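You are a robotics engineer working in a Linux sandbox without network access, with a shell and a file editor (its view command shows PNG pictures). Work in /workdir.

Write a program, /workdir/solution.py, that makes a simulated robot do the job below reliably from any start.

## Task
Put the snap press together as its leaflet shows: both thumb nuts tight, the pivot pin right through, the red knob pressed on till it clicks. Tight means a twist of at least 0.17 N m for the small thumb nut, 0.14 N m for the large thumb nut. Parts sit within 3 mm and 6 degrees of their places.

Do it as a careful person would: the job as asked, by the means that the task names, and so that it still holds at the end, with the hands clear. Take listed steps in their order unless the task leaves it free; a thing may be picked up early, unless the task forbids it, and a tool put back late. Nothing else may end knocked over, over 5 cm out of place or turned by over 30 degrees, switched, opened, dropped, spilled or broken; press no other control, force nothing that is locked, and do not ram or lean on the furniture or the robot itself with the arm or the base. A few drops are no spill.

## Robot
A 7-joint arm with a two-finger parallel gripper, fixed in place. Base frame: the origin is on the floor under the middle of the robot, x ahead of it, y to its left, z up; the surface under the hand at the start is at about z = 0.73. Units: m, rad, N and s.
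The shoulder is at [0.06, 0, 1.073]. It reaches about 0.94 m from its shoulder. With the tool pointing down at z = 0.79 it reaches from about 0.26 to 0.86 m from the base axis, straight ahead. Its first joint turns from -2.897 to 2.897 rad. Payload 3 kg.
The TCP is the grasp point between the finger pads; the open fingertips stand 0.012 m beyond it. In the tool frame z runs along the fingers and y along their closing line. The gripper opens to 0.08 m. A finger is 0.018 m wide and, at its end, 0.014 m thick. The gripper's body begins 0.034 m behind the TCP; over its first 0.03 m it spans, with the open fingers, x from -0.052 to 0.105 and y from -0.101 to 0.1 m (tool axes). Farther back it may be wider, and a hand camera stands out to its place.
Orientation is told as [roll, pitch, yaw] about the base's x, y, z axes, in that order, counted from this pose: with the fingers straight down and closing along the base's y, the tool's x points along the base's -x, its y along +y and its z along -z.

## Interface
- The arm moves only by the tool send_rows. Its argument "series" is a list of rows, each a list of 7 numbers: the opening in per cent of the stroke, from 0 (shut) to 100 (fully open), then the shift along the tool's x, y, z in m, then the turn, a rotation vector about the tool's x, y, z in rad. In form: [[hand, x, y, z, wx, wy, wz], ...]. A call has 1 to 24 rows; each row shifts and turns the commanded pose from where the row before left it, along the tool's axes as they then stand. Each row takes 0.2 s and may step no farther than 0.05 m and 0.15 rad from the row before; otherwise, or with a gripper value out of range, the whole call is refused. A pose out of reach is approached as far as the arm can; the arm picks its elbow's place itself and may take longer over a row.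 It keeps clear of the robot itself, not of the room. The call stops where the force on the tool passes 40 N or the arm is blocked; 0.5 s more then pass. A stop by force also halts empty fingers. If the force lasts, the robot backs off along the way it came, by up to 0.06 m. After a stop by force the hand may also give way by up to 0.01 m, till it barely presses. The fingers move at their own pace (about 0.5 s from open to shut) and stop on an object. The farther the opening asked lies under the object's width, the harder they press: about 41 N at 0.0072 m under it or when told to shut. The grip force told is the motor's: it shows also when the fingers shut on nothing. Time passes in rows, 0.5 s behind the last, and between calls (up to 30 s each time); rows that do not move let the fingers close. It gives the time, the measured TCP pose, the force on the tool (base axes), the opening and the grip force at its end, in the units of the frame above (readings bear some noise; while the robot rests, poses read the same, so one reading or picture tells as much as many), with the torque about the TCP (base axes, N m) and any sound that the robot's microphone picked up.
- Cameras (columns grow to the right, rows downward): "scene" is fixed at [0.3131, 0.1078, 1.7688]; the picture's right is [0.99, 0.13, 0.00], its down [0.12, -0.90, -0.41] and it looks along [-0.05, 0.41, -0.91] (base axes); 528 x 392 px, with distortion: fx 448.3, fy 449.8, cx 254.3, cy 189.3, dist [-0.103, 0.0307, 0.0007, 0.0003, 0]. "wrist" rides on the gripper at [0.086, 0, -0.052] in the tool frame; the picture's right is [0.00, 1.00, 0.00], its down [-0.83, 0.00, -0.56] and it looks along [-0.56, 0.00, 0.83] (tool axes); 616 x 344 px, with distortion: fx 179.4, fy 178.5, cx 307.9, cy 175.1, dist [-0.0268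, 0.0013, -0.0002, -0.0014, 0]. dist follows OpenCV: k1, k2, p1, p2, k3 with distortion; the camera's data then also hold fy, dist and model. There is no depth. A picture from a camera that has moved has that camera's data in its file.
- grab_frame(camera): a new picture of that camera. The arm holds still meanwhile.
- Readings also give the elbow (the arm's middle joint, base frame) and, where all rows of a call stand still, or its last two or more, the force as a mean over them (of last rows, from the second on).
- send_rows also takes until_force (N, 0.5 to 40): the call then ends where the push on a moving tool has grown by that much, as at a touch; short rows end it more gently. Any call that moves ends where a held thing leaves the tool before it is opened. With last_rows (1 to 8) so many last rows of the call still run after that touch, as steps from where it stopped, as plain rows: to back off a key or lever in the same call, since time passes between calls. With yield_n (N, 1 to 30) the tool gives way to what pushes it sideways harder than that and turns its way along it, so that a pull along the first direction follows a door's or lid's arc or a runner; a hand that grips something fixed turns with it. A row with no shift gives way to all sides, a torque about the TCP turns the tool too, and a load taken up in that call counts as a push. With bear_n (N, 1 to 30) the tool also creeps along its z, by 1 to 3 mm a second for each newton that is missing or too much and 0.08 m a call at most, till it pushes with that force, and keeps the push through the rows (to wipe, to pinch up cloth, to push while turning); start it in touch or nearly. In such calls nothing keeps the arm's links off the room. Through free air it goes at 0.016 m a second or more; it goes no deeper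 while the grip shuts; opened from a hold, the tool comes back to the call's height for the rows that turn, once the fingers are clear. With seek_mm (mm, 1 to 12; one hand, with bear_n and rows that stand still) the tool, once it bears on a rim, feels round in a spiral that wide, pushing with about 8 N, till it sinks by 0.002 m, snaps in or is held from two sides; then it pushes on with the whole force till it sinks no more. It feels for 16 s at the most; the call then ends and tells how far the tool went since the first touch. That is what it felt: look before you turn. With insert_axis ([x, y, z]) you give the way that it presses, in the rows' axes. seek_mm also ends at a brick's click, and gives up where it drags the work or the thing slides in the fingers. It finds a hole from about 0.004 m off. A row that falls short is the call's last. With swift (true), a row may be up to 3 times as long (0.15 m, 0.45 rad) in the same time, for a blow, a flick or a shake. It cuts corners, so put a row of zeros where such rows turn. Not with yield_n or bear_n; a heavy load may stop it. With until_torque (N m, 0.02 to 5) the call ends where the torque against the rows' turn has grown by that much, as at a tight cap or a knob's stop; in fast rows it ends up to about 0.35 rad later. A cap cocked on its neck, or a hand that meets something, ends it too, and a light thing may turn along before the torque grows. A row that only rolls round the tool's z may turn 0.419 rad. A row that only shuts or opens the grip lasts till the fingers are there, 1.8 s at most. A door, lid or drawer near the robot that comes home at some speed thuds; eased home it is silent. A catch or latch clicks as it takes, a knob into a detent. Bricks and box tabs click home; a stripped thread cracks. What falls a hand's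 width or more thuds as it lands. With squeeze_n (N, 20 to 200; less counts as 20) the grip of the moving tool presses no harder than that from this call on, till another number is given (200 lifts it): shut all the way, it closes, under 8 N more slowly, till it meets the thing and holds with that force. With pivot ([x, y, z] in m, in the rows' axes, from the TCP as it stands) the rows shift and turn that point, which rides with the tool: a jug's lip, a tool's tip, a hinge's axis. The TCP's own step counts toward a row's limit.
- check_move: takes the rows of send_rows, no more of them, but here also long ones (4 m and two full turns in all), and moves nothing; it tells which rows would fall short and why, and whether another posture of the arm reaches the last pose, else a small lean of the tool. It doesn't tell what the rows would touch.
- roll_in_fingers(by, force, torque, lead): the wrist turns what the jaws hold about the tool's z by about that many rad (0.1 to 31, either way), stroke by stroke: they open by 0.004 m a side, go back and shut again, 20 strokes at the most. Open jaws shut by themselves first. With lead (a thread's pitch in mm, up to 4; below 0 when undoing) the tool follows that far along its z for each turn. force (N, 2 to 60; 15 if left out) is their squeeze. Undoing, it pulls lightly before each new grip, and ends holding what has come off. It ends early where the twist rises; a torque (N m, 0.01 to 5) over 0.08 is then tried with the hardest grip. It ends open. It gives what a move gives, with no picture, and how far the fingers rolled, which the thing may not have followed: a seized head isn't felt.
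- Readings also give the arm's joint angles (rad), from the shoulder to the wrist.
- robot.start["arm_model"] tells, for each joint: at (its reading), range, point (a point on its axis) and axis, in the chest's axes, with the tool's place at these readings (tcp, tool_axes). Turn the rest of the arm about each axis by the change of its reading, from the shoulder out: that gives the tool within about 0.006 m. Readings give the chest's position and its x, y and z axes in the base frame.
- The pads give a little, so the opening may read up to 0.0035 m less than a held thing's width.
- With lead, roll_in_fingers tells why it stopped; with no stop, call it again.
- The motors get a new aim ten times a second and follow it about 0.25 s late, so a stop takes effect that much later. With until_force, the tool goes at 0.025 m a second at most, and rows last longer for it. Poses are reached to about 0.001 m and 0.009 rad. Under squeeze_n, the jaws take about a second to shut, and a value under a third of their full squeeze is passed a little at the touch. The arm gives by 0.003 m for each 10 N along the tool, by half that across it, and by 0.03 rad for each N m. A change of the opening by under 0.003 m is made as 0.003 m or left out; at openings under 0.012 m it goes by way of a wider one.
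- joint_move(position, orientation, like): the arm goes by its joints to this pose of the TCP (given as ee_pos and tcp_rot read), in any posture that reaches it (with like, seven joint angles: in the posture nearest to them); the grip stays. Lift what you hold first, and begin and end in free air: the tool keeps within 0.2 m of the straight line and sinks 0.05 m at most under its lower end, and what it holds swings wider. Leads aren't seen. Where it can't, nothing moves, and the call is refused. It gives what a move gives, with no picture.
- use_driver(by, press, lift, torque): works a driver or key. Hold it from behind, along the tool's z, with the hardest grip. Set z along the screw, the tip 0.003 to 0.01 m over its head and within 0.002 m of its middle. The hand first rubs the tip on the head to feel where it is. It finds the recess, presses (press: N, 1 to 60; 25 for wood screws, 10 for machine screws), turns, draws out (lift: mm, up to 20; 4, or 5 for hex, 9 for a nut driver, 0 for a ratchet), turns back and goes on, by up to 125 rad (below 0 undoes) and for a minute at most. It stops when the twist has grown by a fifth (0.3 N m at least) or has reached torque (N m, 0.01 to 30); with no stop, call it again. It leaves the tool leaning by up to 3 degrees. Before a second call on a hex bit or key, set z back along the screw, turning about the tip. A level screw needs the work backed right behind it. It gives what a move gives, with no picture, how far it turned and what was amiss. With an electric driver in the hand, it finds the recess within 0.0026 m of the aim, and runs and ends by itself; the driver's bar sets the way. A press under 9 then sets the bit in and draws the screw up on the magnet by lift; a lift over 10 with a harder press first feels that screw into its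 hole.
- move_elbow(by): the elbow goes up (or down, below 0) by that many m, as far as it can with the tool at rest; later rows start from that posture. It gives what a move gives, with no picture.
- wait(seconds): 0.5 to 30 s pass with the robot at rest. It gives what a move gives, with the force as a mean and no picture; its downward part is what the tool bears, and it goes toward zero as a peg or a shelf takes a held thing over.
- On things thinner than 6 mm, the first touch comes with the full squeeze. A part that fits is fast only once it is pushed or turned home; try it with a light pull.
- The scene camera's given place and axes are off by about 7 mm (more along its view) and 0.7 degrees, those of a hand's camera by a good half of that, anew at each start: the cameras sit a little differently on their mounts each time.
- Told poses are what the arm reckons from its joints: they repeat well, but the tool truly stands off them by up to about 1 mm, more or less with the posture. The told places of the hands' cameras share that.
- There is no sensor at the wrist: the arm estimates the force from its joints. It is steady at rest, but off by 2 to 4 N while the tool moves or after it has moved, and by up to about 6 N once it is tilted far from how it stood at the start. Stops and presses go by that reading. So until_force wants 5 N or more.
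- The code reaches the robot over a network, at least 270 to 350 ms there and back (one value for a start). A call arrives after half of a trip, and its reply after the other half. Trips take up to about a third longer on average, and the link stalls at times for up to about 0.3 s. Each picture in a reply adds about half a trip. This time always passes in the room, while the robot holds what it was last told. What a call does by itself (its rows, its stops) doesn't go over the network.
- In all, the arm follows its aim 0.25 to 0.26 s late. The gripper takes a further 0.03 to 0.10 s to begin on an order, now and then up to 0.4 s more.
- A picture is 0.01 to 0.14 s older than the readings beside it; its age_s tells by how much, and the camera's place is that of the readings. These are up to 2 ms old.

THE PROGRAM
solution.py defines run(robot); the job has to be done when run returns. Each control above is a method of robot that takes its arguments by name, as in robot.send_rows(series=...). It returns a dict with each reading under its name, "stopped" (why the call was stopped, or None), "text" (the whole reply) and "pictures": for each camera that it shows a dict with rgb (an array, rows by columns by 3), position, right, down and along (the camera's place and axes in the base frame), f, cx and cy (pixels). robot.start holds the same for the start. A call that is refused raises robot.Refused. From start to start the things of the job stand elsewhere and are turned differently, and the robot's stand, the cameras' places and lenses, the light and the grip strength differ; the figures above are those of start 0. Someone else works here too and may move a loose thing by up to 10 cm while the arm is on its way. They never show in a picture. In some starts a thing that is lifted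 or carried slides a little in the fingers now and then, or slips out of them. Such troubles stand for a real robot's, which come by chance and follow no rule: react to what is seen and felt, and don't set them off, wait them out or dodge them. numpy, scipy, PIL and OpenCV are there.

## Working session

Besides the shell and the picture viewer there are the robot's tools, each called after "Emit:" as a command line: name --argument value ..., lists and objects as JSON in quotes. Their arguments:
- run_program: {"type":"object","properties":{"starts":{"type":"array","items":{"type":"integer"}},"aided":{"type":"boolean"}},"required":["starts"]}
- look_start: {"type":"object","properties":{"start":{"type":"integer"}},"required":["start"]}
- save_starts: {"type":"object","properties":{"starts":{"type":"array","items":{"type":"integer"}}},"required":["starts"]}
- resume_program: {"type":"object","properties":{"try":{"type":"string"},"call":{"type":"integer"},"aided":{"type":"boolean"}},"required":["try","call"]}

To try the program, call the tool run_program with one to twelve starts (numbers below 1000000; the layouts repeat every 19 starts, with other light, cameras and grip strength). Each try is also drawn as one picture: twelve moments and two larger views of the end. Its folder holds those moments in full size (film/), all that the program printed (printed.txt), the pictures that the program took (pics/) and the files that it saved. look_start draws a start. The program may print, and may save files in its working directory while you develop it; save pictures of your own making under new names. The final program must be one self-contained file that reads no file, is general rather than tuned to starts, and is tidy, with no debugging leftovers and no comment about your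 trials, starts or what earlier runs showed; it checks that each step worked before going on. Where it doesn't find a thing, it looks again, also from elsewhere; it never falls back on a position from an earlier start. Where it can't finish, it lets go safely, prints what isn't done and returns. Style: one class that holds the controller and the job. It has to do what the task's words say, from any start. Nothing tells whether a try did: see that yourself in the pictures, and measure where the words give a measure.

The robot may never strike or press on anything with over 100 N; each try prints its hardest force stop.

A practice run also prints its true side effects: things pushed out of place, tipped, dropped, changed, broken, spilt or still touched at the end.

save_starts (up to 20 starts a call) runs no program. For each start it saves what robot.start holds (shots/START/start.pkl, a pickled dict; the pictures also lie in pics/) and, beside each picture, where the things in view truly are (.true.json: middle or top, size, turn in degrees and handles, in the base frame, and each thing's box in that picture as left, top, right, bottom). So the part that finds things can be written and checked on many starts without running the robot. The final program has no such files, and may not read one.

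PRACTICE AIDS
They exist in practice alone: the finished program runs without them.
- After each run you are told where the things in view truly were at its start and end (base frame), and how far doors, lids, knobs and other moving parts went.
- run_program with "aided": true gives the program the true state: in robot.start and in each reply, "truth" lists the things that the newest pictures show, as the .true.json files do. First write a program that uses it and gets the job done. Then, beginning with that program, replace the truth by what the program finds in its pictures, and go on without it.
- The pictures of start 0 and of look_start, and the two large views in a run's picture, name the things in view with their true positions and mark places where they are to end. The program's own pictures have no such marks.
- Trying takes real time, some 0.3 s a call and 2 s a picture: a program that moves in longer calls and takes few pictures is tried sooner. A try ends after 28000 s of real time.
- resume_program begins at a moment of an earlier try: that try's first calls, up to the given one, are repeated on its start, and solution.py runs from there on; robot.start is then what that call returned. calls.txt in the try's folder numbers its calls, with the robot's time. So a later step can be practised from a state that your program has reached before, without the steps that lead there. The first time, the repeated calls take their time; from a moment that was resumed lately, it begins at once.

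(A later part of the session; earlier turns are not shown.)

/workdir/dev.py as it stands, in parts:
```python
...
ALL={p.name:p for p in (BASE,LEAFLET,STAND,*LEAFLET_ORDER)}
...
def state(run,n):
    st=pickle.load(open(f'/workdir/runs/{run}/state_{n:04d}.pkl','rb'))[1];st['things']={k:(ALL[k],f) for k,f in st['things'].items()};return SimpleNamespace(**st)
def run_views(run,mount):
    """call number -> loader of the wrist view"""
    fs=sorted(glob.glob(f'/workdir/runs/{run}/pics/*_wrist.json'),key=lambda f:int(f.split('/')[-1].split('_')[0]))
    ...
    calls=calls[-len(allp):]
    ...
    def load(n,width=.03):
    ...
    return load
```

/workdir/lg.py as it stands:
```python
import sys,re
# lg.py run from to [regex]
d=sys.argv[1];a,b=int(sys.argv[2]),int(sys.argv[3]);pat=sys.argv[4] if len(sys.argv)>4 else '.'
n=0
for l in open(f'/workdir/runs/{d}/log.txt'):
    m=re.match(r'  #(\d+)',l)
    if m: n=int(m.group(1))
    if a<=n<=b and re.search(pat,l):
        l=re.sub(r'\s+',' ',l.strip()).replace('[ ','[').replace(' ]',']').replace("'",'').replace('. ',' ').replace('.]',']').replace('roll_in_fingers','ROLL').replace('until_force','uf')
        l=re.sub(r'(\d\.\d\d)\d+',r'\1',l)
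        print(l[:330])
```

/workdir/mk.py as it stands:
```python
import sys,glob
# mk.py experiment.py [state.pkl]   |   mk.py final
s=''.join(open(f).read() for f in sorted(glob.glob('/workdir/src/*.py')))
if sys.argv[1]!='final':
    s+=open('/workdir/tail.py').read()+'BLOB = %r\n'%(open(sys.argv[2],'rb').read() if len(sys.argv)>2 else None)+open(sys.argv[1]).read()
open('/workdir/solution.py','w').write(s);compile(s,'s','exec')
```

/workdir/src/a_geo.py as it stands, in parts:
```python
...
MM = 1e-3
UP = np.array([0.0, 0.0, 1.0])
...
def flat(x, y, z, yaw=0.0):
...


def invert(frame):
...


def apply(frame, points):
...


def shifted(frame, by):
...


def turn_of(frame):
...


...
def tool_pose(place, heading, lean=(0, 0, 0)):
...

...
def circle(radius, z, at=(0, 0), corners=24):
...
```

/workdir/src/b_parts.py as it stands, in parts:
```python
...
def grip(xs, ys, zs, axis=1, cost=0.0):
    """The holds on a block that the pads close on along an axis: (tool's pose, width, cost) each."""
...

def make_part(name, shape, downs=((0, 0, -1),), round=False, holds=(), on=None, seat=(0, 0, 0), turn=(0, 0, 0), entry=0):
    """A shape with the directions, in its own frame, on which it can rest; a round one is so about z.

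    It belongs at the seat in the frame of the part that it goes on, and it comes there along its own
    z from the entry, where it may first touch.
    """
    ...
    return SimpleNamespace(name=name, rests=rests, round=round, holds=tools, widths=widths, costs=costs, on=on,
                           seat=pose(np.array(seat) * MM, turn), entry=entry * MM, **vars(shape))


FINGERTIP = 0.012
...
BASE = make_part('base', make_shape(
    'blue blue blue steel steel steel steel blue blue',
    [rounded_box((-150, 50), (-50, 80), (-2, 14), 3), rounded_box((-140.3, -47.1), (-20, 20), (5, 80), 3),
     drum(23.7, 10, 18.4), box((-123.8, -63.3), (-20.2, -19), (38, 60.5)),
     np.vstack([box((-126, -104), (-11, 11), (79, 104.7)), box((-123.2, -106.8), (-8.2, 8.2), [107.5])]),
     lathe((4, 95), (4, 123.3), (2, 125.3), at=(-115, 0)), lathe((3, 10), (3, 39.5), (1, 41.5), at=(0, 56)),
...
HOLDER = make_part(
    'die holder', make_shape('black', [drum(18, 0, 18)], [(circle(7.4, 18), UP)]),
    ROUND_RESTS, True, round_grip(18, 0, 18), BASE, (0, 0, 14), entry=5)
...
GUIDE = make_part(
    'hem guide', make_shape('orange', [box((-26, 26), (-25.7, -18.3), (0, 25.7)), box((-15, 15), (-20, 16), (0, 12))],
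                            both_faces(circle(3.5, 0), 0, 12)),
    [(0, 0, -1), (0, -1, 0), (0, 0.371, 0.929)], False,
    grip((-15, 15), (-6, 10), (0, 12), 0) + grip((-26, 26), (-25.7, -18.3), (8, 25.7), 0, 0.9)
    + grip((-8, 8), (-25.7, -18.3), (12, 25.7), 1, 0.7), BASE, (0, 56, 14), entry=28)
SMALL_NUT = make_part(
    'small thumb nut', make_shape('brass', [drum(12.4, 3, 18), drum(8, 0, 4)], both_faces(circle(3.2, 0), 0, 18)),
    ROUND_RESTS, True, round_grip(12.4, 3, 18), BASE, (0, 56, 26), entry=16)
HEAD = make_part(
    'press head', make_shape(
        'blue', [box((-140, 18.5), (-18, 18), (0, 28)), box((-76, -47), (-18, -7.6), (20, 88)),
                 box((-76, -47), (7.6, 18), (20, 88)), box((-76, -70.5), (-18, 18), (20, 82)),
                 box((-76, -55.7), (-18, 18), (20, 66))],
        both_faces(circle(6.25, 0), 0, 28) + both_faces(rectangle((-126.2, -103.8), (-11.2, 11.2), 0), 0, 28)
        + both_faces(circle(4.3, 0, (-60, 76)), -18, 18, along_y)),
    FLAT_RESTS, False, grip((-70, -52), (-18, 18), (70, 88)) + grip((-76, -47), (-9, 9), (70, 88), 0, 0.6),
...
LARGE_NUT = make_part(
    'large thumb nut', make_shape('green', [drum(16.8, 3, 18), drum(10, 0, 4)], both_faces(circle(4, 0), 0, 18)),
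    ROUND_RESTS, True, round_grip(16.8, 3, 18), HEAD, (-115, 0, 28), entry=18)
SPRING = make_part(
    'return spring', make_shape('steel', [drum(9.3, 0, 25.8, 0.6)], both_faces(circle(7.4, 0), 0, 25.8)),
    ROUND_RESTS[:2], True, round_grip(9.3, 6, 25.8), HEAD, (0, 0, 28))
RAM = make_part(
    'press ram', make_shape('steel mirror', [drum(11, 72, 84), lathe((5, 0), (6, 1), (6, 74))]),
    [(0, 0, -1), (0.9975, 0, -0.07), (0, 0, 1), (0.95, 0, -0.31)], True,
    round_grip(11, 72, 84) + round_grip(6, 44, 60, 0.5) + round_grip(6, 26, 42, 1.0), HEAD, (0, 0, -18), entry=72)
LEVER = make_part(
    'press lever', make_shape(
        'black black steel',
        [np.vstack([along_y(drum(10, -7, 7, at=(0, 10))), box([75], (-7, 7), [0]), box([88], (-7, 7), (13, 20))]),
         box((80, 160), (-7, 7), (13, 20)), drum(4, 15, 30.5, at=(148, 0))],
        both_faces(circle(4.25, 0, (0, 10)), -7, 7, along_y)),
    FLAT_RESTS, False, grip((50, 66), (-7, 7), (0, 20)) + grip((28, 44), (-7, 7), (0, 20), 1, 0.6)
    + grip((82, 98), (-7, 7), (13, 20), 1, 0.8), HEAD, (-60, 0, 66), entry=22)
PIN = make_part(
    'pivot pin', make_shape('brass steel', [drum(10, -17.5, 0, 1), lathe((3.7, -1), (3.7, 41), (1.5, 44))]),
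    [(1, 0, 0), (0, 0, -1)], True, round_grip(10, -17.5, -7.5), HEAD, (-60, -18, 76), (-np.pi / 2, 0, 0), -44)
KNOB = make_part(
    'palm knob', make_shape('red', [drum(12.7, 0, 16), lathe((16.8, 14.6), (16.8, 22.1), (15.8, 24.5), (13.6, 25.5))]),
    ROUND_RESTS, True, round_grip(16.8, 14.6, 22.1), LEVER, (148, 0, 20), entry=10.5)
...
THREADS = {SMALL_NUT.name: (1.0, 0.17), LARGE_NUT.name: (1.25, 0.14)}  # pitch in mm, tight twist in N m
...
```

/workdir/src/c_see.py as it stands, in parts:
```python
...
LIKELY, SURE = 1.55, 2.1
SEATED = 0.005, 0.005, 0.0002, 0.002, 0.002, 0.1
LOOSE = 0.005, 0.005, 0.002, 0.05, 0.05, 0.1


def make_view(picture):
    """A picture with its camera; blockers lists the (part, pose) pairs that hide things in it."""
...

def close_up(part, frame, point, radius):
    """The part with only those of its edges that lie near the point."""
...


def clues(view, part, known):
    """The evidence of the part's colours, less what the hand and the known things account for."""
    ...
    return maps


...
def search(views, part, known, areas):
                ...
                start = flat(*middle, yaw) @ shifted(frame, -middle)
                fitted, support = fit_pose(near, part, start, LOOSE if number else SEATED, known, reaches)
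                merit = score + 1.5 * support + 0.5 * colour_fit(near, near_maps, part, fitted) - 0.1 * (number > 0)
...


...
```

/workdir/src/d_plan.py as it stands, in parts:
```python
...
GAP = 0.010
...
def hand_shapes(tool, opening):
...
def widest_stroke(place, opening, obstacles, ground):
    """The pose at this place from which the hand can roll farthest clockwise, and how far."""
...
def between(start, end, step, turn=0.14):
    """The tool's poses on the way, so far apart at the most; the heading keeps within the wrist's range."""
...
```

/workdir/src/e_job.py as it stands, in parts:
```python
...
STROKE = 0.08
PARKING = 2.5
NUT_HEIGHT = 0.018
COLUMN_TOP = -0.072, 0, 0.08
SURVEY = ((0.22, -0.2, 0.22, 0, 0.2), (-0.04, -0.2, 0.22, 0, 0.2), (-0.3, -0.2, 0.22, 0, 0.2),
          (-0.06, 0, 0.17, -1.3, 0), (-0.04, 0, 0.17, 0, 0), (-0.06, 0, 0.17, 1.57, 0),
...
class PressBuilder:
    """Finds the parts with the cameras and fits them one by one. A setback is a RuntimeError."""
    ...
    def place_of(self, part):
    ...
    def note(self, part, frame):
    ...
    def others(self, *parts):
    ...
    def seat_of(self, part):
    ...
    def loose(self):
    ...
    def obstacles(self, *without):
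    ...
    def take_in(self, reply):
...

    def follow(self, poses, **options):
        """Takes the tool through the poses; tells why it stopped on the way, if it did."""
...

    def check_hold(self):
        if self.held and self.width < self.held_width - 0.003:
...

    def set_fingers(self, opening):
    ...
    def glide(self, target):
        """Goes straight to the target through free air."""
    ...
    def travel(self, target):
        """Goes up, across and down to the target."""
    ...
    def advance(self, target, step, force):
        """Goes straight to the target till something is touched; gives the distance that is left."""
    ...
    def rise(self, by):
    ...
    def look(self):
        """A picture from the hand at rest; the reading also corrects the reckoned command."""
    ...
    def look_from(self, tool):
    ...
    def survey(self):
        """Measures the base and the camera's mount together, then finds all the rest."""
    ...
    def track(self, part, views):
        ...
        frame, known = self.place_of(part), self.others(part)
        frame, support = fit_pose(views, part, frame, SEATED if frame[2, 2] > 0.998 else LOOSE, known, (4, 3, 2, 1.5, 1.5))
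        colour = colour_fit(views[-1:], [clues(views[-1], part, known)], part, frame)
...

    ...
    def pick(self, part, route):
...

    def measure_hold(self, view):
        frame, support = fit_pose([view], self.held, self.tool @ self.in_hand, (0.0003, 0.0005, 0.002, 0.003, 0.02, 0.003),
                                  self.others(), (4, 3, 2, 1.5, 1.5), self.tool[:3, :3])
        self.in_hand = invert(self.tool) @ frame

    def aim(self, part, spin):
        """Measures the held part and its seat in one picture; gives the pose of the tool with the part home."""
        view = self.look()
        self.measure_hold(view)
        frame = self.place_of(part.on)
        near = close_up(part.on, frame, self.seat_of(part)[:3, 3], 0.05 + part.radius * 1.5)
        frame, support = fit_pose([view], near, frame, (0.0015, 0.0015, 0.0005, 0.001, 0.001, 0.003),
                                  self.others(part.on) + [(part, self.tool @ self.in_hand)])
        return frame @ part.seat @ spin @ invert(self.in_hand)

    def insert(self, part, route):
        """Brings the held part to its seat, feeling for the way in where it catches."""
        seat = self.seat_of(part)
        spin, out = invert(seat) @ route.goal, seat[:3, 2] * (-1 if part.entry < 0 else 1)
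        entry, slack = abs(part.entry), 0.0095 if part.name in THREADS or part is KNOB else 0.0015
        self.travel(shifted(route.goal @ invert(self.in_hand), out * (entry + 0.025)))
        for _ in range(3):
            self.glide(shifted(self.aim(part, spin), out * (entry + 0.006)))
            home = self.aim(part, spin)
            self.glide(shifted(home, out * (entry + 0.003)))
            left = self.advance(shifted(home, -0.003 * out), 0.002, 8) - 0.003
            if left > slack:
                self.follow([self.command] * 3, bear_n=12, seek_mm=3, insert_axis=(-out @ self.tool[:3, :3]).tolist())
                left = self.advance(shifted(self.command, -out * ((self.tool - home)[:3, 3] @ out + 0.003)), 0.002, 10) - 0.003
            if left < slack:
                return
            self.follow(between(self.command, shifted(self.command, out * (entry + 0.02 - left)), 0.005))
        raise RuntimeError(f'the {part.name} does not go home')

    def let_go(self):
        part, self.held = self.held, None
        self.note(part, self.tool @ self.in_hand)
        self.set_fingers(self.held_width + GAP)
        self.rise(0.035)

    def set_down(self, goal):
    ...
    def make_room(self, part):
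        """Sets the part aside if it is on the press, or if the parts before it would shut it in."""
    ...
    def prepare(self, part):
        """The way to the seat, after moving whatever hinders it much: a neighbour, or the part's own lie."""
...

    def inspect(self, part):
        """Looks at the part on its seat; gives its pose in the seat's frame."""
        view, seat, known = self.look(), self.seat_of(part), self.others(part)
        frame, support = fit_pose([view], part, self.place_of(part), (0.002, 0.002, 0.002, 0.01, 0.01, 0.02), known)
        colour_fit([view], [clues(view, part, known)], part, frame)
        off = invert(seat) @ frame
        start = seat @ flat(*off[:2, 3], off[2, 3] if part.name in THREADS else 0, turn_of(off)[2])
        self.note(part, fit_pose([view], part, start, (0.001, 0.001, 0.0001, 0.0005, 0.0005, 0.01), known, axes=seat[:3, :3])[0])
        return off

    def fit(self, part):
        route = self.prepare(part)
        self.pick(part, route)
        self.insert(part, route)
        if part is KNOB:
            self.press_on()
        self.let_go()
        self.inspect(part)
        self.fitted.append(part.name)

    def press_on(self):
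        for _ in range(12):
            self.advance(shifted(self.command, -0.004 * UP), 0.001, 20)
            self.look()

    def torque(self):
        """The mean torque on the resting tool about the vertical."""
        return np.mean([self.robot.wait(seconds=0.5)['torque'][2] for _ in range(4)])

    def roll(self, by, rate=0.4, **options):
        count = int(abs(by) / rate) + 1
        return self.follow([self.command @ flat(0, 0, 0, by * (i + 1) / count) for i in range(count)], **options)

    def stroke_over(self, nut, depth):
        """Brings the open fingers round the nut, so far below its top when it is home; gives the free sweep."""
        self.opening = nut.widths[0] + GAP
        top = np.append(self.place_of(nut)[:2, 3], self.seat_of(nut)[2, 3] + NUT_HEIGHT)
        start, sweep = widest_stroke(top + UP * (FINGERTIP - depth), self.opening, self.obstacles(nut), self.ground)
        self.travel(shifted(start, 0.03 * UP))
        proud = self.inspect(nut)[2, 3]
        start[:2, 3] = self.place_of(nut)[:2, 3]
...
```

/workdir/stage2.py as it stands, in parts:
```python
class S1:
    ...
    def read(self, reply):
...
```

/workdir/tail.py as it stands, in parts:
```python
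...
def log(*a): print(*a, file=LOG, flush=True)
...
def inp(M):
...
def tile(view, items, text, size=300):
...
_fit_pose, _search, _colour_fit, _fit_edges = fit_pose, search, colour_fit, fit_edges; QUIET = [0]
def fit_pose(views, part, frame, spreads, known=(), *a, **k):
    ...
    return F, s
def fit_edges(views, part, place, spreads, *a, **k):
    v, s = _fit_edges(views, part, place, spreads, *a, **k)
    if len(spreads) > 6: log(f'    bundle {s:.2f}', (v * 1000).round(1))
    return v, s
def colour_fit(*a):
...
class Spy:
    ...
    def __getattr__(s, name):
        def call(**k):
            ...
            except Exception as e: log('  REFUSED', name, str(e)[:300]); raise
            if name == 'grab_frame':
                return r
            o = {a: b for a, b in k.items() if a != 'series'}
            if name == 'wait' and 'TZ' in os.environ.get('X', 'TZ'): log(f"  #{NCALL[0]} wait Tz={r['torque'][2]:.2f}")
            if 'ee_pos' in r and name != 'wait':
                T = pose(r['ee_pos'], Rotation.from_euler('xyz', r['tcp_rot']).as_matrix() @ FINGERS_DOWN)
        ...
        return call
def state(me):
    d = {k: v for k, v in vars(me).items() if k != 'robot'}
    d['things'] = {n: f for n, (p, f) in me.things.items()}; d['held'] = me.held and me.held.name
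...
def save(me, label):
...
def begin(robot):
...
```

```bash
cd /workdir && grep -c crack runs/015_start*/log.txt; python3 - <<'E'
def sub(f,a,b):
    s=open(f).read();assert s.count(a)==1,(f,a,s.count(a));open(f,'w').write(s.replace(a,b))
s=open('src/c_see.py').read()
a=s.index('def close_up');b=s.index('def clues')
s=s[:a]+'''def refit(view, part, frame, spreads, shifts, known, axes):
    """Like fit_pose, but it also starts from poses so shifted (mm), in case one fits clearly better."""
    fitted, support = fit_pose([view], part, frame, spreads, known, (2, 1.5, 1.5), axes)
    wider = np.maximum(spreads, [*np.ptp(shifts, axis=0) * MM / 5, 0, 0.02, 0])
    other, rival = max((fit_pose([view], part, shifted(frame, axes @ shift * MM), wider, known, axes=axes) for shift in shifts),
                       key=lambda fit: fit[1])
    return (other, rival) if rival > support + 0.07 else (fitted, support)


'''+s[b:]
s=s.replace("""SEATED = 0.005, 0.005, 0.0002, 0.002, 0.002, 0.1
LOOSE = 0.005, 0.005, 0.002, 0.05, 0.05, 0.1
""","""STANDING = 0.005, 0.005, 0.0002, 0.001, 0.001, 0.1
LYING = 0.005, 0.005, 0.002, 0.05, 0.05, 0.1
GRIPPED = 0.0002, 0.0005, 0.0004, 0.002, 0.003, 0.002
""").replace('LOOSE if number else SEATED','LYING if number else STANDING')
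open('src/c_see.py','w').write(s)
sub('src/b_parts.py','turn=(0, 0, 0), entry=0):','turn=(0, 0, 0), entry=0,\n              play=(0.0007, 0.0007, 0.0003, 0.002, 0.002, 0.008)):')
sub('src/b_parts.py','z from the entry, where it may first touch.','z from the entry, where it may first touch. The play tells by how much it may shift and turn there.')
sub('src/b_parts.py','entry=entry * MM, **vars','entry=entry * MM, play=play, **vars')
sub('src/b_parts.py',"HEAD, (-60, 0, 66), entry=22)","HEAD, (-60, 0, 67), (0, 0.03, 0), 22,\n    (0.0007, 0.0015, 0.0015, 0.02, 0.02, 0.015))")
sub('src/b_parts.py',"HEAD, (-60, -18, 76), (-np.pi / 2, 0, 0), -44)","HEAD, (-60, -18, 77), (-np.pi / 2, 0, 0), -44)")
sub('src/b_parts.py',"circle(4.3, 0, (-60, 76))","circle(4.3, 0, (-60, 77))")

s=open('src/e_job.py').read()
a=s.index('    def follow(');b=s.index('    def check_hold')
s=s[:a]+'''    def follow(self, poses, openings=None, **options):
        """Takes the tool through the poses; tells why it stopped on the way, if it did."""
        hands = 100 * np.array(openings or [self.opening] * len(poses)) / STROKE
        for first in range(0, len(poses), 24):
            path = [self.command] + poses[first:first + 24]
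            steps = [invert(before) @ after for before, after in zip(path, path[1:])]
            rows = [np.r_[hand, step[:3, 3], turn_of(step)].round(9).tolist() for hand, step in zip(hands[first:], steps)]
            stopped = self.take_in(self.robot.send_rows(series=rows, **options))['stopped']
            self.command = self.tool if stopped or 'bear_n' in options else path[-1]
            self.check_hold()
            if stopped:
                return stopped
        return None

'''+s[b:]
s=s.replace('SEATED if frame[2, 2] > 0.998 else LOOSE','STANDING if frame[2, 2] > 0.998 else LYING')
a=s.index('    def measure_hold(');b=s.index('    def let_go')
s=s[:a]+'''    def measure_hold(self, view):
        """Measures how the held part sits in the fingers, where it may have slid."""
        down = -self.tool[2, :3]
        slides = [down * by + (aside, 0, 0) for by in (-2.5, 0, 2.5, 5, 7.5, 10) for aside in (-1.5, 1.5)]
        frame, _ = refit(view, self.held, self.tool @ self.in_hand, GRIPPED, slides, self.others(), self.tool[:3, :3])
        self.in_hand = invert(self.tool) @ frame

    def register(self, view):
        """Shifts the view's camera till the base fits; gives the arm's error at this posture."""
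        camera, press, known = view.camera, self.place_of(BASE), self.others(BASE)
        if self.held:
            known.append((self.held, self.tool @ self.in_hand))
        return -fit_edges([view], BASE, lambda by: (press, [shifted(camera, by)]), (0.001, 0.001, 0.0004), known, (3, 2, 1.5))[0]

    def aim(self, part, spin):
        """Measures the held part and its seat in one picture; gives the pose of the tool with the part home."""
        view = self.look()
        self.measure_hold(view)
        error, frame = self.register(view), self.place_of(part.on)
        if part.on is not BASE:
            known = self.others(part.on) + [(part, self.tool @ self.in_hand)]
            frame, _ = fit_pose([view], part.on, frame, part.on.play, known, axes=frame[:3, :3])
        return shifted(frame @ part.seat @ spin @ invert(self.in_hand), error)

    def insert(self, part, route):
        """Brings the held part to its seat, feeling for the way in where it catches."""
        seat = self.seat_of(part)
        spin, out = invert(seat) @ route.goal, seat[:3, 2] * (-1 if part.entry < 0 else 1)
        entry, slack = abs(part.entry), 0.0095 if part.name in THREADS or part is KNOB else 0.002
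        self.travel(shifted(route.goal @ invert(self.in_hand), out * (entry + 0.025)))
        for _ in range(3):
            self.glide(shifted(self.aim(part, spin), out * (entry + 0.006)))
            home = self.aim(part, spin)
            self.glide(shifted(home, out * (entry + 0.003)))
            left = self.advance(shifted(home, -0.003 * out), 0.002, 8) - 0.003
            if left > slack:
                left = (self.tool - self.aim(part, spin))[:3, 3] @ out
            if left > slack:
                self.follow([self.command] * 3, bear_n=12, seek_mm=3, insert_axis=(-out @ self.tool[:3, :3]).tolist())
                left = (self.tool - self.aim(part, spin))[:3, 3] @ out
                left = self.advance(shifted(self.command, -out * (max(left, 0) + 0.003)), 0.002, 10) - 0.003
            if left < slack:
                return
            self.follow(between(self.command, shifted(self.command, out * (entry + 0.02 - left)), 0.005))
        raise RuntimeError(f'the {part.name} does not go home')

'''+s[b:]
a=s.index('    def inspect(')
s=s[:a]+'''    def inspect(self, part):
        """Looks at the part on its seat and notes its pose; gives how far off it is, and the arm's error."""
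        view, seat, known = self.look(), self.seat_of(part), self.others(part)
        error = self.register(view)
        if part.round:
            seat = seat @ flat(0, 0, 0, turn_of(invert(seat) @ self.place_of(part))[2])
        shifts = [(0, 0, np.copysign(by, part.entry)) for by in (0, 2.5, 5, 7.5, 10)]
        if part.name not in THREADS:
            shifts += [(4, 0, 0), (-4, 0, 0), (0, 4, 0), (0, -4, 0)]
        frame, support = refit(view, part, seat, part.play, shifts, known, seat[:3, :3])
        colour_fit([view], [clues(view, part, known)], part, frame)
        self.note(part, frame)
        return invert(seat) @ frame, error

    def fit(self, part):
        route = self.prepare(part)
        self.pick(part, route)
        self.insert(part, route)
        if part is KNOB:
            self.press_on()
        self.let_go()
        self.inspect(part)
        self.fitted.append(part.name)

    def press_on(self):
        for _ in range(5):
            self.advance(shifted(self.command, -0.004 * UP), 0.001, 20)
            self.look()

    def rolled(self, by, rate):
        count = int(abs(by) / rate) + 1
        return [self.command @ flat(0, 0, 0, by * (i + 1) / count) for i in range(count)]

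    def reach_round(self, nut, height, error):
        """Brings the open fingers round the nut, their tips so high over its seat; gives how far they can roll."""
        self.opening = nut.widths[0] + GAP
        place = apply(self.seat_of(nut), (height + FINGERTIP) * UP)
        start, sweep = widest_stroke(place, self.opening, self.obstacles(nut), self.ground)
        self.travel(shifted(start, error + 0.012 * UP))
        self.advance(shifted(start, error), 0.003, 7)
        return sweep

    def run_down(self, nut, height, angle, error):
        """Turns the nut by the angle in quick strokes with a light grip."""
        sweep = self.reach_round(nut, height, error)
        forth = [self.command] + self.rolled(sweep, 0.4)
        poses = forth + forth[-1:] * 2 + forth[::-1] + forth[:1] * 2
        openings = [nut.widths[0] - 0.004] * (len(forth) + 2) + [self.opening] * (len(forth) + 2)
        count = int(angle / sweep) + 1
        self.follow(poses * count, openings * count)

    def wrench(self, nut, error):
        """Turns the nut slowly with a deep, full grip; tells whether it stands well over the tight twist."""
        sweep, stops = self.reach_round(nut, NUT_HEIGHT / 2, error), 0
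        start, opening = self.command, self.opening
        for _ in range(5):
            self.set_fingers(0)
            stopped = self.follow(self.rolled(min(sweep, 0.6), 0.04), until_torque=TIGHT)
            stops += 'torque' in (stopped or '')
            self.set_fingers(opening)
            if stops == 2:
                return True
            self.glide(start)
        return False

    def tighten(self, nut):
        pitch = THREADS[nut.name][0] * MM
        for _ in range(12):
            off, error = self.inspect(nut)
            proud = max(off[2, 3], 0)
            feed = min(proud + 0.0005, 0.002)
            self.run_down(nut, NUT_HEIGHT + max(proud - feed, 0) - 0.0038, 2 * np.pi * feed / pitch, error)
            tight = proud < feed and self.wrench(nut, error)
            self.rise(0.035)
            if tight:
                self.inspect(nut)
                return
        raise RuntimeError(f'the {nut.name} does not get tight')
'''
s=s.replace("NUT_HEIGHT = 0.018\n","NUT_HEIGHT = 0.018\nTIGHT = 0.38\n")
open('src/e_job.py','w').write(s)

s=open('tail.py').read()
s=s.replace("""            if name == 'wait' and 'TZ' in os.environ.get('X', 'TZ'): log(f"  #{NCALL[0]} wait Tz={r['torque'][2]:.2f}")\n""","")
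s=s.replace("def fit_edges(views, part, place, spreads, *a, **k):","""_refit = refit
def refit(view, part, frame, spreads, shifts, known, axes):
    QUIET[0] += 1; t = time.process_time()
    s0 = _fit_pose([view], part, frame, spreads, known, (2, 1.5, 1.5), axes)[1]
    F, s = _refit(view, part, frame, spreads, shifts, known, axes); QUIET[0] -= 1
    d = (apply(F, part.middle) - apply(frame, part.middle)) @ axes * 1000; r = np.degrees(turn_of(F @ invert(frame)) @ axes)
    log(f'    refit {part.name} s={s:.2f}' + (f' MOVED from {s0:.2f}' if s != s0 else '') + f' d={d} r={r.round(1)} -> {inp(F)} {time.process_time()-t:.1f}s')
    tile(view, [(part, F), *known], f'{NCALL[0]} {part.name} {s:.2f}')
    return F, s
def fit_edges(views, part, place, spreads, *a, **k):""")
s=s.replace("    if len(spreads) > 6: log(","    if len(spreads) == 3: log(f'    register {s:.2f}', (-v @ ME[0].place_of(BASE)[:3, :3] * 1000).round(1))\n    if len(spreads) > 6: log(")
s=s.replace("""            if name == 'grab_frame':
                return r""","""            if name == 'grab_frame':
                p = r['pictures'][k['camera']]
                pickle.dump((state(ME[0], True), {a: b for a, b in p.items() if a != 'rgb'}, r.get('truth')), open(f'look_{NCALL[0]:04d}.pkl', 'wb'))
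                return r""")
s=s.replace("def state(me):\n    d = {k: v for k, v in vars(me).items() if k != 'robot'}","def state(me, small=False):\n    d = {k: v for k, v in vars(me).items() if k != 'robot' and not (small and k == 'clutter')}")
open('tail.py','w').write(s)
s=open('dev.py').read()
s=s[:s.index('def run_views')]+'''def look(run,n):
    """the state and the view at the grab_frame call n"""
    st,j,tr=pickle.load(open(f'/workdir/runs/{run}/look_{n:04d}.pkl','rb'));st['things']={k:(ALL[k],f) for k,f in st['things'].items()}
    st['held']=st['held'] and ALL[st['held']];me=PressBuilder.__new__(PressBuilder);vars(me).update(st);me.truth=tr;me.clutter=np.zeros((0,3))
    for f in glob.glob(f'/workdir/runs/{run}/pics/*.json'):
        if 'true' in f: continue
        q=json.load(open(f))
        if np.allclose(q['position'],j['position'],atol=1e-6) and q.get('age_s')==j.get('age_s'): break
    else: raise KeyError(n)
    j['rgb']=cv2.imread(f[:-4]+'png')[...,::-1].copy();v=make_view(j);v.file=f[:-4]+'png'
    if 'wrist' in f: v.tool=me.tool;v.camera=me.tool@me.mount;v.blockers=hand_shapes(me.tool,me.width)
    return me,v
'''
open('dev.py','w').write(s)
E
cat > x4.py <<'E'
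def run(robot):
    me = begin(robot)
    me.survey()
    for part in me.loose(): me.make_room(part)
    for part in (HEAD, LARGE_NUT, SPRING, RAM, LEVER, PIN):
        me.fit(part)
        if part.name in THREADS: me.tighten(part)
    P = me.place_of(BASE); h = turn_of(P)[2] + np.pi / 2
    for x, y, z, turn, lean in ((0.06, -0.06, 0.22, 0, 0.4), (-0.04, -0.06, 0.22, 0, 0.4), (0.06, 0, 0.22, 1.57, 0), (0.06, 0, 0.22, -1.3, 0), (0.06, 0, 0.22, 2.9, 0)):
        me.look_from(tool_pose(apply(P, (x, y, z)), h + turn, -lean * P[:3, 0])); log('VIEW', NCALL[0])
    me.fit(KNOB)
    save(me, 'end')
E
cat > x5.py <<'E'
def run(robot):
    me = begin(robot)
    me.survey()
    try:
        me.fit(HOLDER)
    except RuntimeError as e:
        log('setback', e)
    if me.held: return
    seq = (GUIDE, SMALL_NUT) if me.shoulder is not None and SMALL else (HEAD, LARGE_NUT, SPRING, RAM, LEVER, PIN)
E
rm x5.py; python3 mk.py x4.py
```

```text
runs/015_start0/log.txt:0
runs/015_start1/log.txt:0
runs/015_start12/log.txt:0
runs/015_start5/log.txt:0
```

Emit:
run_program --starts '[1,12,9]' --aided true

```text
start 1: the program crashed; ended at 665 s after 281 calls; force stops 0; side effects: none; picture: runs/016_start1/film.png
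truly, at the start (base frame, m): die holder middle [0.717, 0.227, 0.74], turned 112.0 degrees; lower die middle [0.495, 0.02, 0.741], turned -108.0 degrees; hem guide middle [0.547, 0.121, 0.743], turned -173.0 degrees; press head middle [0.599, 0.418, 0.774], turned 24.0 degrees; return spring middle [0.77, -0.131, 0.743], turned 149.0 degrees; press ram middle [0.586, -0.271, 0.772], turned 3.0 degrees; press lever middle [0.589, -0.14, 0.745], turned -76.0 degrees; pivot pin middle [0.685, -0.293, 0.76], turned -106.0 degrees; small thumb nut middle [0.548, 0.196, 0.739], turned -113.0 degrees; large thumb nut middle [0.555, 0.013, 0.739], turned 112.0 degrees; palm knob middle [0.442, -0.212, 0.743], turned -117.0 degrees; cone holder middle [0.535, -0.46, 0.75], turned -90.0 degrees; cone holder middle [0.535, -0.528, 0.75], turned -90.0 degrees; cone holder middle [0.535, -0.596, 0.75], turned -90.0 degrees; cone seat middle [0.635, -0.49, 0.735], turned -90.0 degrees; cone seat middle [0.68, -0.412, 0.735], turned -90.0 degrees
truly, at the end (base frame, m): die holder middle [0.717, 0.227, 0.74], turned 112.0 degrees; lower die middle [0.495, 0.02, 0.741], turned -108.0 degrees; hem guide middle [0.547, 0.121, 0.743], turned -173.0 degrees; press head middle [0.675, 0.046, 0.854], turned -90.0 degrees; return spring middle [0.675, -0.015, 0.851], turned -148.0 degrees; press ram middle [0.675, -0.015, 0.834], turned 79.0 degrees; press lever middle [0.679, -0.121, 0.745], turned -99.0 degrees; pivot pin middle [0.667, 0.045, 0.886], turned -90.0 degrees; small thumb nut middle [0.548, 0.196, 0.739], turned -113.0 degrees; large thumb nut middle [0.675, 0.1, 0.847], turned -172.0 degrees; palm knob middle [0.364, -0.179, 0.743], turned -114.0 degrees; tool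 stand middle [0.691, -0.268, 0.753], turned -106.0 degrees; cone holder middle [0.535, -0.46, 0.75], turned -90.0 degrees; cone seat middle [0.68, -0.412, 0.735], turned -90.0 degrees; cone holder middle [0.535, -0.528, 0.75], turned -90.0 degrees; cone seat middle [0.635, -0.49, 0.735], turned -90.0 degrees
Traceback (most recent call last):
  File "solution.py", line 1223, in run
    me.fit(KNOB)
    ~~~~~~^^^^^^
  File "solution.py", line 1197, in g
    try: r = f(me, *a, **k)
             ~^^^^^^^^^^^^^
  File "solution.py", line 1047, in fit
    self.pick(part, route)
    ~~~~~~~~~^^^^^^^^^^^^^
  File "solution.py", line 921, in pick
    grasp = self.track(part, views) @ route.hold
            ~~~~~~~~~~^^^^^^^^^^^^^
  File "solution.py", line 884, in track
    raise RuntimeError(f'the {part.name} is not where it was')
RuntimeError: the palm knob is not where it was

start 12: the program crashed; ended at 616 s after 269 calls; force stops 0; side effects: none; picture: runs/016_start12/film.png
truly, at the start (base frame, m): die holder middle [0.525, 0.03, 0.74], turned 118.0 degrees; lower die middle [0.51, 0.224, 0.741], turned -57.0 degrees; hem guide middle [0.497, 0.113, 0.743], turned -83.0 degrees; press head middle [0.692, 0.258, 0.774], turned -69.0 degrees; return spring middle [0.582, 0.047, 0.743], turned -129.0 degrees; press ram middle [0.579, -0.197, 0.772], turned 53.0 degrees; press lever middle [0.503, -0.278, 0.745], turned 176.0 degrees; pivot pin middle [0.676, -0.291, 0.76], turned -107.0 degrees; small thumb nut middle [0.58, 0.166, 0.739], turned 65.0 degrees; large thumb nut middle [0.492, -0.131, 0.739], turned 29.0 degrees; palm knob middle [0.652, -0.154, 0.743], turned -1.0 degrees; tool stand middle [0.684, -0.266, 0.753], turned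 -107.0 degrees
truly, at the end (base frame, m): die holder middle [0.525, 0.03, 0.74], turned 118.0 degrees; lower die middle [0.51, 0.224, 0.741], turned -57.0 degrees; hem guide middle [0.497, 0.113, 0.743], turned -83.0 degrees; press head middle [0.675, -0.005, 0.854], turned -90.0 degrees; return spring middle [0.676, -0.066, 0.85], turned -54.0 degrees; press lever middle [0.675, -0.081, 0.89], turned -90.0 degrees; small thumb nut middle [0.58, 0.166, 0.739], turned 65.0 degrees; large thumb nut middle [0.675, 0.05, 0.847], turned 104.0 degrees; palm knob middle [0.375, 0.274, 0.743], turned -31.0 degrees; tool stand middle [0.686, -0.265, 0.753], turned -104.0 degrees; cone seat middle [0.68, -0.462, 0.735], turned -90.0 degrees; cone seat middle [0.77, -0.462, 0.735], turned -90.0 degrees; cone holder middle [0.535, -0.51, 0.75], turned -90.0 degrees; cone seat middle [0.635, -0.54, 0.735], turned -90.0 degrees; cone seat middle [0.725, -0.54, 0.735], turned -90.0 degrees; snap press leaflet middle [0.919, -0.035, 0.863], turned -94.0 degrees
Traceback (most recent call last):
  File "solution.py", line 1218, in run
    me.fit(part)
    ~~~~~~^^^^^^
  File "solution.py", line 1197, in g
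    try: r = f(me, *a, **k)
             ~^^^^^^^^^^^^^
  File "solution.py", line 1047, in fit
    self.pick(part, route)
    ~~~~~~~~~^^^^^^^^^^^^^
  File "solution.py", line 935, in pick
    self.rise(0.03)
    ~~~~~~~~~^^^^^^
  File "solution.py", line 792, in rise
    self.follow(between(self.command, shifted(self.command, by * UP), 0.015))
    ~~~~~~~~~~~^^^^^^^^^^^^^^^^^^^^^^^^^^^^^^^^^^^^^^^^^^^^^^^^^^^^^^^^^^^^^^
  File "solution.py", line 743, in follow
    self.check_hold()
    ~~~~~~~~~~~~~~~^^
  File "solution.py", line 752, in check_hold
    raise RuntimeError(f'the {part.name} slipped out of the fingers')
RuntimeError: the pivot pin slipped out of the fingers

start 9: the program ran to its end; ended at 688 s after 311 calls; force stops 0; side effects: none; picture: runs/016_start9/film.png
truly, at the start (base frame, m): die holder middle [0.584, 0.124, 0.74], turned -28.0 degrees; lower die middle [0.447, -0.081, 0.741], turned -179.0 degrees; hem guide middle [0.704, 0.213, 0.743], turned 6.0 degrees; press head middle [0.75, 0.322, 0.774], turned -8.0 degrees; return spring middle [0.546, 0.029, 0.743], turned -118.0 degrees; press ram middle [0.558, -0.031, 0.772], turned -149.0 degrees; press lever middle [0.661, -0.116, 0.745], turned 2.0 degrees; pivot pin middle [0.603, -0.284, 0.76], turned -129.0 degrees; small thumb nut middle [0.502, 0.053, 0.739], turned -176.0 degrees; large thumb nut middle [0.51, -0.104, 0.739], turned 160.0 degrees; palm knob middle [0.378, -0.101, 0.743], turned -39.0 degrees
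truly, at the end (base frame, m): die holder middle [0.584, 0.124, 0.74], turned -28.0 degrees; lower die middle [0.447, -0.081, 0.741], turned -179.0 degrees; hem guide middle [0.704, 0.213, 0.743], turned 6.0 degrees; press head middle [0.675, 0.045, 0.855], turned -90.0 degrees; return spring middle [0.675, -0.015, 0.85], turned 4.0 degrees; press ram middle [0.675, -0.016, 0.833], turned -132.0 degrees; press lever middle [0.677, -0.032, 0.89], turned -88.0 degrees; small thumb nut middle [0.502, 0.053, 0.739], turned -176.0 degrees; palm knob middle [0.679, -0.106, 0.905], turned 51.0 degrees; tool stand middle [0.62, -0.264, 0.753], turned -129.0 degrees; snap press leaflet middle [0.915, 0.058, 0.863], turned -88.0 degrees; cone seat middle [0.68, -0.412, 0.735], turned -90.0 degrees; cone seat middle [0.77, -0.412, 0.735], turned -90.0 degrees; cone seat middle [0.635, -0.49, 0.735], turned -90.0 degrees; cone seat middle [0.725, -0.49, 0.735], turned -90.0 degrees
```

```bash
cd /workdir && grep -E '==' runs/016_start1/log.txt | tr '\n' ';'; echo; python3 lg.py 016_start1 190 290 | cut -c1-200; echo; python3 lg.py 016_start12 255 290 | cut -c1-300
```

```text
== fit press head state 31;== fit large thumb nut state 58;== tighten large thumb nut state 79;== fit return spring state 162;== fit press ram state 183;== fit press lever state 205;== fit pivot pin state 232;== fit palm knob state 277;
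#191 t479 3 p=[256.48 -89.13 82.85] F=[-0.1 -0.5 1.5] Tz=0.06 w=21.0/28
#192 t481 3 p=[256.84 -89.57 112.05] F=[-1.3 0.6 -1.2] Tz=-0.02 w=21.0/28
#193 t486 20 p=[0.6 0.75 242.4] F=[-0.3 -0.6 -0.5] Tz=-0.05 w=21.0/28
refit press ram s=0.74 d=[-0.01 0.52 0.04] r=[-0 -0 -0] -> [0.38 0.52 158.44][0.4 -0.2 165.1] 0.5s
register 0.85 [-1 0.3 -0.2]
fit press head s=0.46 d(tool)=[0.13 -0.16 0.04] r=[-0 0 0] -> [0.51 0.29 79.88][0 -0 0.1]
#196 t489 2 p=[-0.73 0.68 224.2] F=[-1.4 -0.5 -0.5] Tz=0.05 w=21.0/28
refit press ram s=0.74 d=[0.04 -0.13 0.04] r=[-0 -0 0] -> [-0.73 0.47 139.7][0.4 -0.2 165.1] 0.5s
register 0.82 [-0.6 0.2 -0.2]
fit press head s=0.38 d(tool)=[-0.03 -0.22 0.02] r=[-0 -0 0.1] -> [0.35 0.32 79.89][0 -0 0.1]
#199 t493 1 p=[-0.64 0.88 221] F=[-0.9 -1.2 -0] Tz=-0.04 w=21.0/28
#200 t499 24 {uf: 8} p=[-0.53 0.96 172.8] F=[-0.5 -0.7 0.6] Tz=0.05 w=21.0/28
#201 t502 15 {uf: 8} p=[0.01 1.11 145] F=[0.6 -1.4 6.2] Tz=-0.02 w=21.0/28
#202 t505 3 p=[-0.19 1.01 145] F=[-0.3 -0 1.6] Tz=0.00 w=31.1/0
#203 t506 3 p=[-0.22 0.55 178.2] F=[1 -0.7 -1.2] Tz=-0.08 w=31.1/0
register 0.78 [-0.6 -0 -0.4]
refit press ram s=0.76 d=[-0.21 -0.53 0.07] r=[0 -0 -0] -> [0.72 0.61 61.98][0 -0 165.1] 0.3s
colour 0.93
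== fit press lever state 205
plan press lever: cost 0.33 w14 hold [59.43 0 18.11] goal [-59.62 0.01 146.91][0 1.7 0.1] lean 12 heading 90 (0.1s)
#206 t512 13 p=[110.23 -90.67 57.74] F=[-1.6 1.5 0.1] Tz=0.05 w=24.1/0
fit press lever s=0.85 d(tool)=[0.3 0.27 -0.03] r=[0 -0 0] -> [52.73 -104.17 -1.07][0.1 0.1 13.8]
colour 0.82
#209 t515 2 p=[110.6 -90.24 42.53] F=[-0.6 0.1 1.1] Tz=0.14 w=24.1/0
#210 t518 7 {uf: 7} p=[109.75 -89.9 17.64] F=[-2.2 1.3 0.8] Tz=0.13 w=24.1/0
fit press lever s=0.80 d(tool)=[-0.03 0 -0.03] r=[0 -0 -0] -> [52.71 -104.2 -1.02][0.1 0.1 13.8]
colour 0.75
#213 t521 3 p=[109.95 -89.9 17.64] F=[-2 1.8 0.6] Tz=0.12 w=14.0/28
#214 t523 3 p=[110.21 -90.15 46.84] F=[-0.8 -0.2 -4.9] Tz=-0.10 w=14.0/28
#215 t527 15 p=[1.24 0.5 211.3] F=[-1 0.2 -2.7] Tz=0.03 w=14.0/28
refit press lever s=0.75 d=[-0.08 0.19 -0.25] r=[0 -0.1 -0] -> [-58.22 0.08 194.81][0 1.9 0.2] 0.6s
register 0.64 [-0 0.6 -0.6]
fit press head s=0.50 d(tool)=[-0.14 0.49 0.02] r=[0 0 0] -> [0.25 -0.38 79.93][0 -0 0.1]
#218 t531 2 p=[0.5 0.23 190.6] F=[-0.3 0.6 -2.1] Tz=0.14 w=14.0/28
refit press lever s=0.76 d=[-0 -0.04 0.03] r=[0 -0 0] -> [-59.08 -0.21 174.25][0 2 0.2] 0.6s
register 0.77 [0.2 -0.1 -0.3]
fit press head s=0.68 d(tool)=[-0.14 0.14 0.03] r=[0 0 0] -> [0.24 0.01 79.92][0 -0 0.1]
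#221 t534 1 p=[0.4 0.23 188.5] F=[-0.4 1 -1] Tz=0.01 w=14.0/27
#222 t538 15 {uf: 8} p=[0.66 0.27 169] F=[-0.8 0.6 -1.3] Tz=0.10 w=13.6/28 stopped in row 14: TOUCH
refit press lever s=0.36 MOVED from 0.25 d=[-0.88 -0.1 2.55] r=[-0 -0.3 -0] -> [-60.31 0.82 150.12][0.2 1.8 -0.3] 0.6s
register 0.74 [-0.2 0.3 -0.2]
fit press head s=0.74 d(tool)=[-0.53 0.02 -0.04] r=[-0 0 -0.1] -> [-0.13 0.32 80.06][0 -0 0.3]
#225 t552 3 {bear_n: 12, seek_mm: 3, insert_axis: [0.16, 0.00, 0.98]} p=[0.66 1.37 167.9] F=[1.7 -3 -0.6] Tz=0.04 w=14.0/28 stopped in row 3: it sank and bears again, or is held from two sides; the co
refit press lever s=0.21 d=[-0.16 0.02 -0.02] r=[-0 0 -0] -> [-60.32 2.33 148.8][-0.2 1.3 -0.7] 0.6s
register 0.76 [-0.1 0.1 -0.2]
fit press head s=0.51 d(tool)=[-0.18 -0.54 -0.24] r=[-0 -0 0.1] -> [0.25 0.56 80.17][-0 0 0]
#228 t556 3 {uf: 10} p=[0.86 1.77 167.8] F=[0.1 -2 -1.3] Tz=-0.04 w=14.0/28 stopped in row 3: TOUCH
#229 t558 3 p=[-0.44 2.47 167.6] F=[0.2 -0.2 -0.7] Tz=-0.06 w=23.8/0
#230 t560 3 p=[-0.37 2.21 202.8] F=[-0.3 0.8 -2.7] Tz=-0.05 w=23.8/0
register 0.80 [-0.9 0.3 -0.2]
refit press lever s=0.29 d=[-0.04 0.36 -0.04] r=[-0.1 0.4 -0] -> [-59.75 0.39 147.39][-0.1 2.1 0.1] 0.4s
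colour 0.18
== fit pivot pin state 232
plan pivot pin: cost 1.41 w20 hold [-3 0 -12.5] goal [-59.58 -17.99 156.91][-69.4 69.2 69.4] lean 0 heading -360 (0.1s)
#233 t568 24 p=[270.77 -15.31 71.54] F=[-0.5 0.9 0.8] Tz=0.01 w=29.7/0
fit pivot pin s=0.92 d(tool)=[3.53 0.18 -2.5] r=[0 1.8 -0.4] -> [273.4 -5.98 31.75][-58.6 77.4 57.1]
colour 0.27
#236 t571 1 p=[269.84 -18.79 59.84] F=[-0.3 1 0.7] Tz=0.11 w=29.7/0
#237 t573 7 {uf: 7} p=[269.8 -18.55 34.64] F=[0 0.1 0.9] Tz=0.03 w=29.7/0
fit pivot pin s=0.77 d(tool)=[-0.52 -0.06 0.67] r=[-0 -0.6 -0.1] -> [273.6 -5.52 30.93][-58.3 76.9 57.4]
colour 0.55
#240 t576 1 p=[270.49 -17.35 33.64] F=[-0.9 -0.7 0.7] Tz=0.03 w=29.7/0
#241 t578 3 p=[270.49 -17.45 33.74] F=[-1 -0.6 0.8] Tz=0.03 w=18.5/28
#242 t579 3 p=[269.85 -18.4 63.34] F=[-0.8 -0 0.1] Tz=0.00 w=18.5/28
#243 t584 19 p=[-59.37 -99.31 159.95] F=[-0.6 -1.2 1.6] Tz=0.05 w=18.5/28
refit pivot pin s=0.79 MOVED from 0.65 d=[1.33 0.17 -0.6] r=[-0 -0.5 -0] -> [-59.57 -88.37 158.04][-69 69 69.7] 0.4s
register 0.77 [0.5 0.8 0]
fit press head s=0.51 d(tool)=[1.18 -0.59 0.13] r=[-0 0 -0.5] -> [0.93 -0.49 79.73][0 0 0.6]
#246 t588 2 p=[-58.17 -79.61 159.08] F=[-0.7 -2 -0.4] Tz=0.00 w=18.5/28
refit pivot pin s=0.79 d=[0 -0.03 0.13] r=[-0 -0 0] -> [-58.06 -68.79 156.85][-69.5 69.1 69.5] 0.4s
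register 0.80 [0.1 0.8 -0]
fit press head s=0.45 d(tool)=[1.35 -0.16 0.15] r=[-0.1 0 0.2] -> [0.47 -1.4 79.67][0 0.1 -0.1]
#249 t591 1 p=[-59.07 -76.21 159.09] F=[-0.4 -1.5 -0.5] Tz=0.04 w=18.5/28
#250 t597 24 {uf: 8} p=[-59.16 -32.51 159.86] F=[-1.4 -3.4 2.7] Tz=-0.03 w=18.5/28 stopped in row 24: TOUCH
refit pivot pin s=0.73 d=[0.01 0.02 0.02] r=[0 -0 -0] -> [-59.37 -21.61 157.61][-69.5 69.1 69.5] 0.5s
register 0.89 [0.2 0.2 -0.2]
fit press head s=0.68 d(tool)=[-0.35 0.19 -0.22] r=[0 0.1 -0.7] -> [0.2 1.2 80.16][-0.1 -0 0.8]
#253 t609 3 {bear_n: 12, seek_mm: 3, insert_axis: [-0.99, -0.00, -0.00]} p=[-57.96 -31.62 162.86] F=[-1.7 -1.8 -1.4] Tz=-0.05 w=18.5/27 stopped in row 3: it sank and bears again, or is held from two s
refit pivot pin s=0.77 MOVED from 0.64 d=[-1.11 -0.04 0.84] r=[0 -0.1 -0] -> [-58.12 -19.67 159.5][-70.4 69.5 68.8] 0.4s
register 0.83 [0.4 0.2 -0.1]
fit press head s=0.57 d(tool)=[0.17 0.05 -0.99] r=[-0.2 0.2 0.5] -> [0.16 -0.69 80.69][-0.2 0.2 -0.4]
#256 t613 3 {uf: 10} p=[-57.96 -31.52 162.76] F=[-1.5 -2.8 -0.4] Tz=-0.06 w=18.5/28 stopped in row 3: TOUCH
#257 t614 3 p=[-57.85 -30.62 163.16] F=[-1.6 -0.9 -0.2] Tz=-0.04 w=28.7/0
#258 t616 3 p=[-57.69 -30.67 197.86] F=[-1.3 -0.4 -1.1] Tz=0.04 w=28.7/0
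register 0.83 [0.4 0.2 0]
refit pivot pin s=0.93 MOVED from 0.44 d=[-2.3 0.71 -7.52] r=[-0 0.6 0] -> [-60.29 -25.52 159.34][-70 69.3 68.8] 0.3s
colour 0.97
#261 t621 8 p=[60.45 -60.13 220.28] F=[-0.5 0.7 -0.3] Tz=0.03 w=28.7/0
VIEW 263
#264 t625 8 p=[-40.05 -59.61 220.48] F=[1 -0.7 -1.7] Tz=0.02 w=28.7/0
VIEW 266
#267 t632 20 p=[59.66 0.18 220.18] F=[-1 -0.3 0.3] Tz=-0.05 w=28.7/0
VIEW 269
#270 t639 24 p=[59.66 -0.12 219.98] F=[0.2 0.3 0.3] Tz=0.09 w=28.7/0
#271 t641 2 p=[59.76 -0.12 219.98] F=[0.2 0.3 0.4] Tz=0.09 w=28.7/0
VIEW 273
#274 t648 24 p=[59.86 0.08 220.08] F=[-0.8 0.2 -1.3] Tz=-0.04 w=28.7/0
#275 t652 12 p=[59.46 0.38 219.68] F=[-0.3 0.3 -0.6] Tz=0.03 w=28.7/0
VIEW 277
== fit palm knob state 277
plan palm knob: cost 0.39 w34 hold [0.56 -0.32 21.99] goal [88.88 0.66 161.93][-2.8 0.6 -149.9] lean 8 heading 90 (0.4s)
#278 t660 24 p=[177.14 -196.24 219.43] F=[-1 2.3 -1.7] Tz=0.08 w=43.7/0
#279 t663 12 p=[197.82 -231.38 60.33] F=[-0.3 -0.7 -0.4] Tz=0.10 w=43.7/0
fit palm knob s=0.16 d(tool)=[1 0.98 0.18] r=[0 -0 0] -> [195.73 -233 -1.29][0.2 0 90]
colour -0.99
!! fit palm knob the palm knob is not where it was

#255 t593 14 {uf: 8} p=[-1.78 0.68 162.9] F=[-0.2 -1 3] Tz=0.06 w=13.8/42
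#256 t594 3 p=[-1.78 0.48 163] F=[-2.5 -2.2 -0.7] Tz=0.06 w=23.9/0
#257 t596 3 p=[-2.23 -0.16 194.4] F=[-4.7 -1 -0.9] Tz=0.09 w=23.9/0
register 0.86 [0 0.2 -0]
refit press lever s=0.87 d=[-0.16 0.79 -0.7] r=[-0.1 -0.4 0.3] -> [-60.39 -0.02 145.78][-0.1 1.2 0] 0.5s
colour 0.97
== fit pivot pin state 259
plan pivot pin: cost 2.19 w20 hold [-3 0 -12.5] goal [-60.4 -18.42 157.07][-69.1 69.4 69.1] lean 0 heading -360 (0.1s)
#260 t604 24 p=[219.7 -21.94 73.4] F=[-4.2 1.2 -1] Tz=-0.04 w=29.9/0
fit pivot pin s=0.87 d(tool)=[2.09 -0.02 -2.23] r=[-0 0.8 0.3] -> [221.75 -12.86 32.23][-57.2 77.1 56.2]
colour 0.12
#263 t607 1 p=[218.62 -24.66 61.21] F=[-2.9 1.2 0.6] Tz=0.04 w=29.9/0
#264 t610 7 {uf: 7} p=[218.17 -24.81 36.01] F=[-2.4 -0.3 1.2] Tz=0.08 w=29.9/0
fit pivot pin s=0.78 d(tool)=[-0.62 -0.12 0.81] r=[0 -0.8 -0.1] -> [222.06 -12.32 31.23][-56.7 76.4 56.5]
colour 0.42
#267 t613 1 p=[218.97 -24.72 33.91] F=[-1.8 -0.8 -0.5] Tz=0.04 w=29.9/0
#268 t614 3 p=[218.87 -24.72 33.81] F=[-1.9 -0.6 -0.5] Tz=0.04 w=18.5/42
#269 t616 3 p=[219.02 -25.26 63.71] F=[-1.2 -0.8 -1.3] Tz=-0.03 w=0.0/32 stopped in row 3: the held thing left the tool; the commanded pose is now the measured one
!! fit pivot pin the pivot pin slipped out of the fingers
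```

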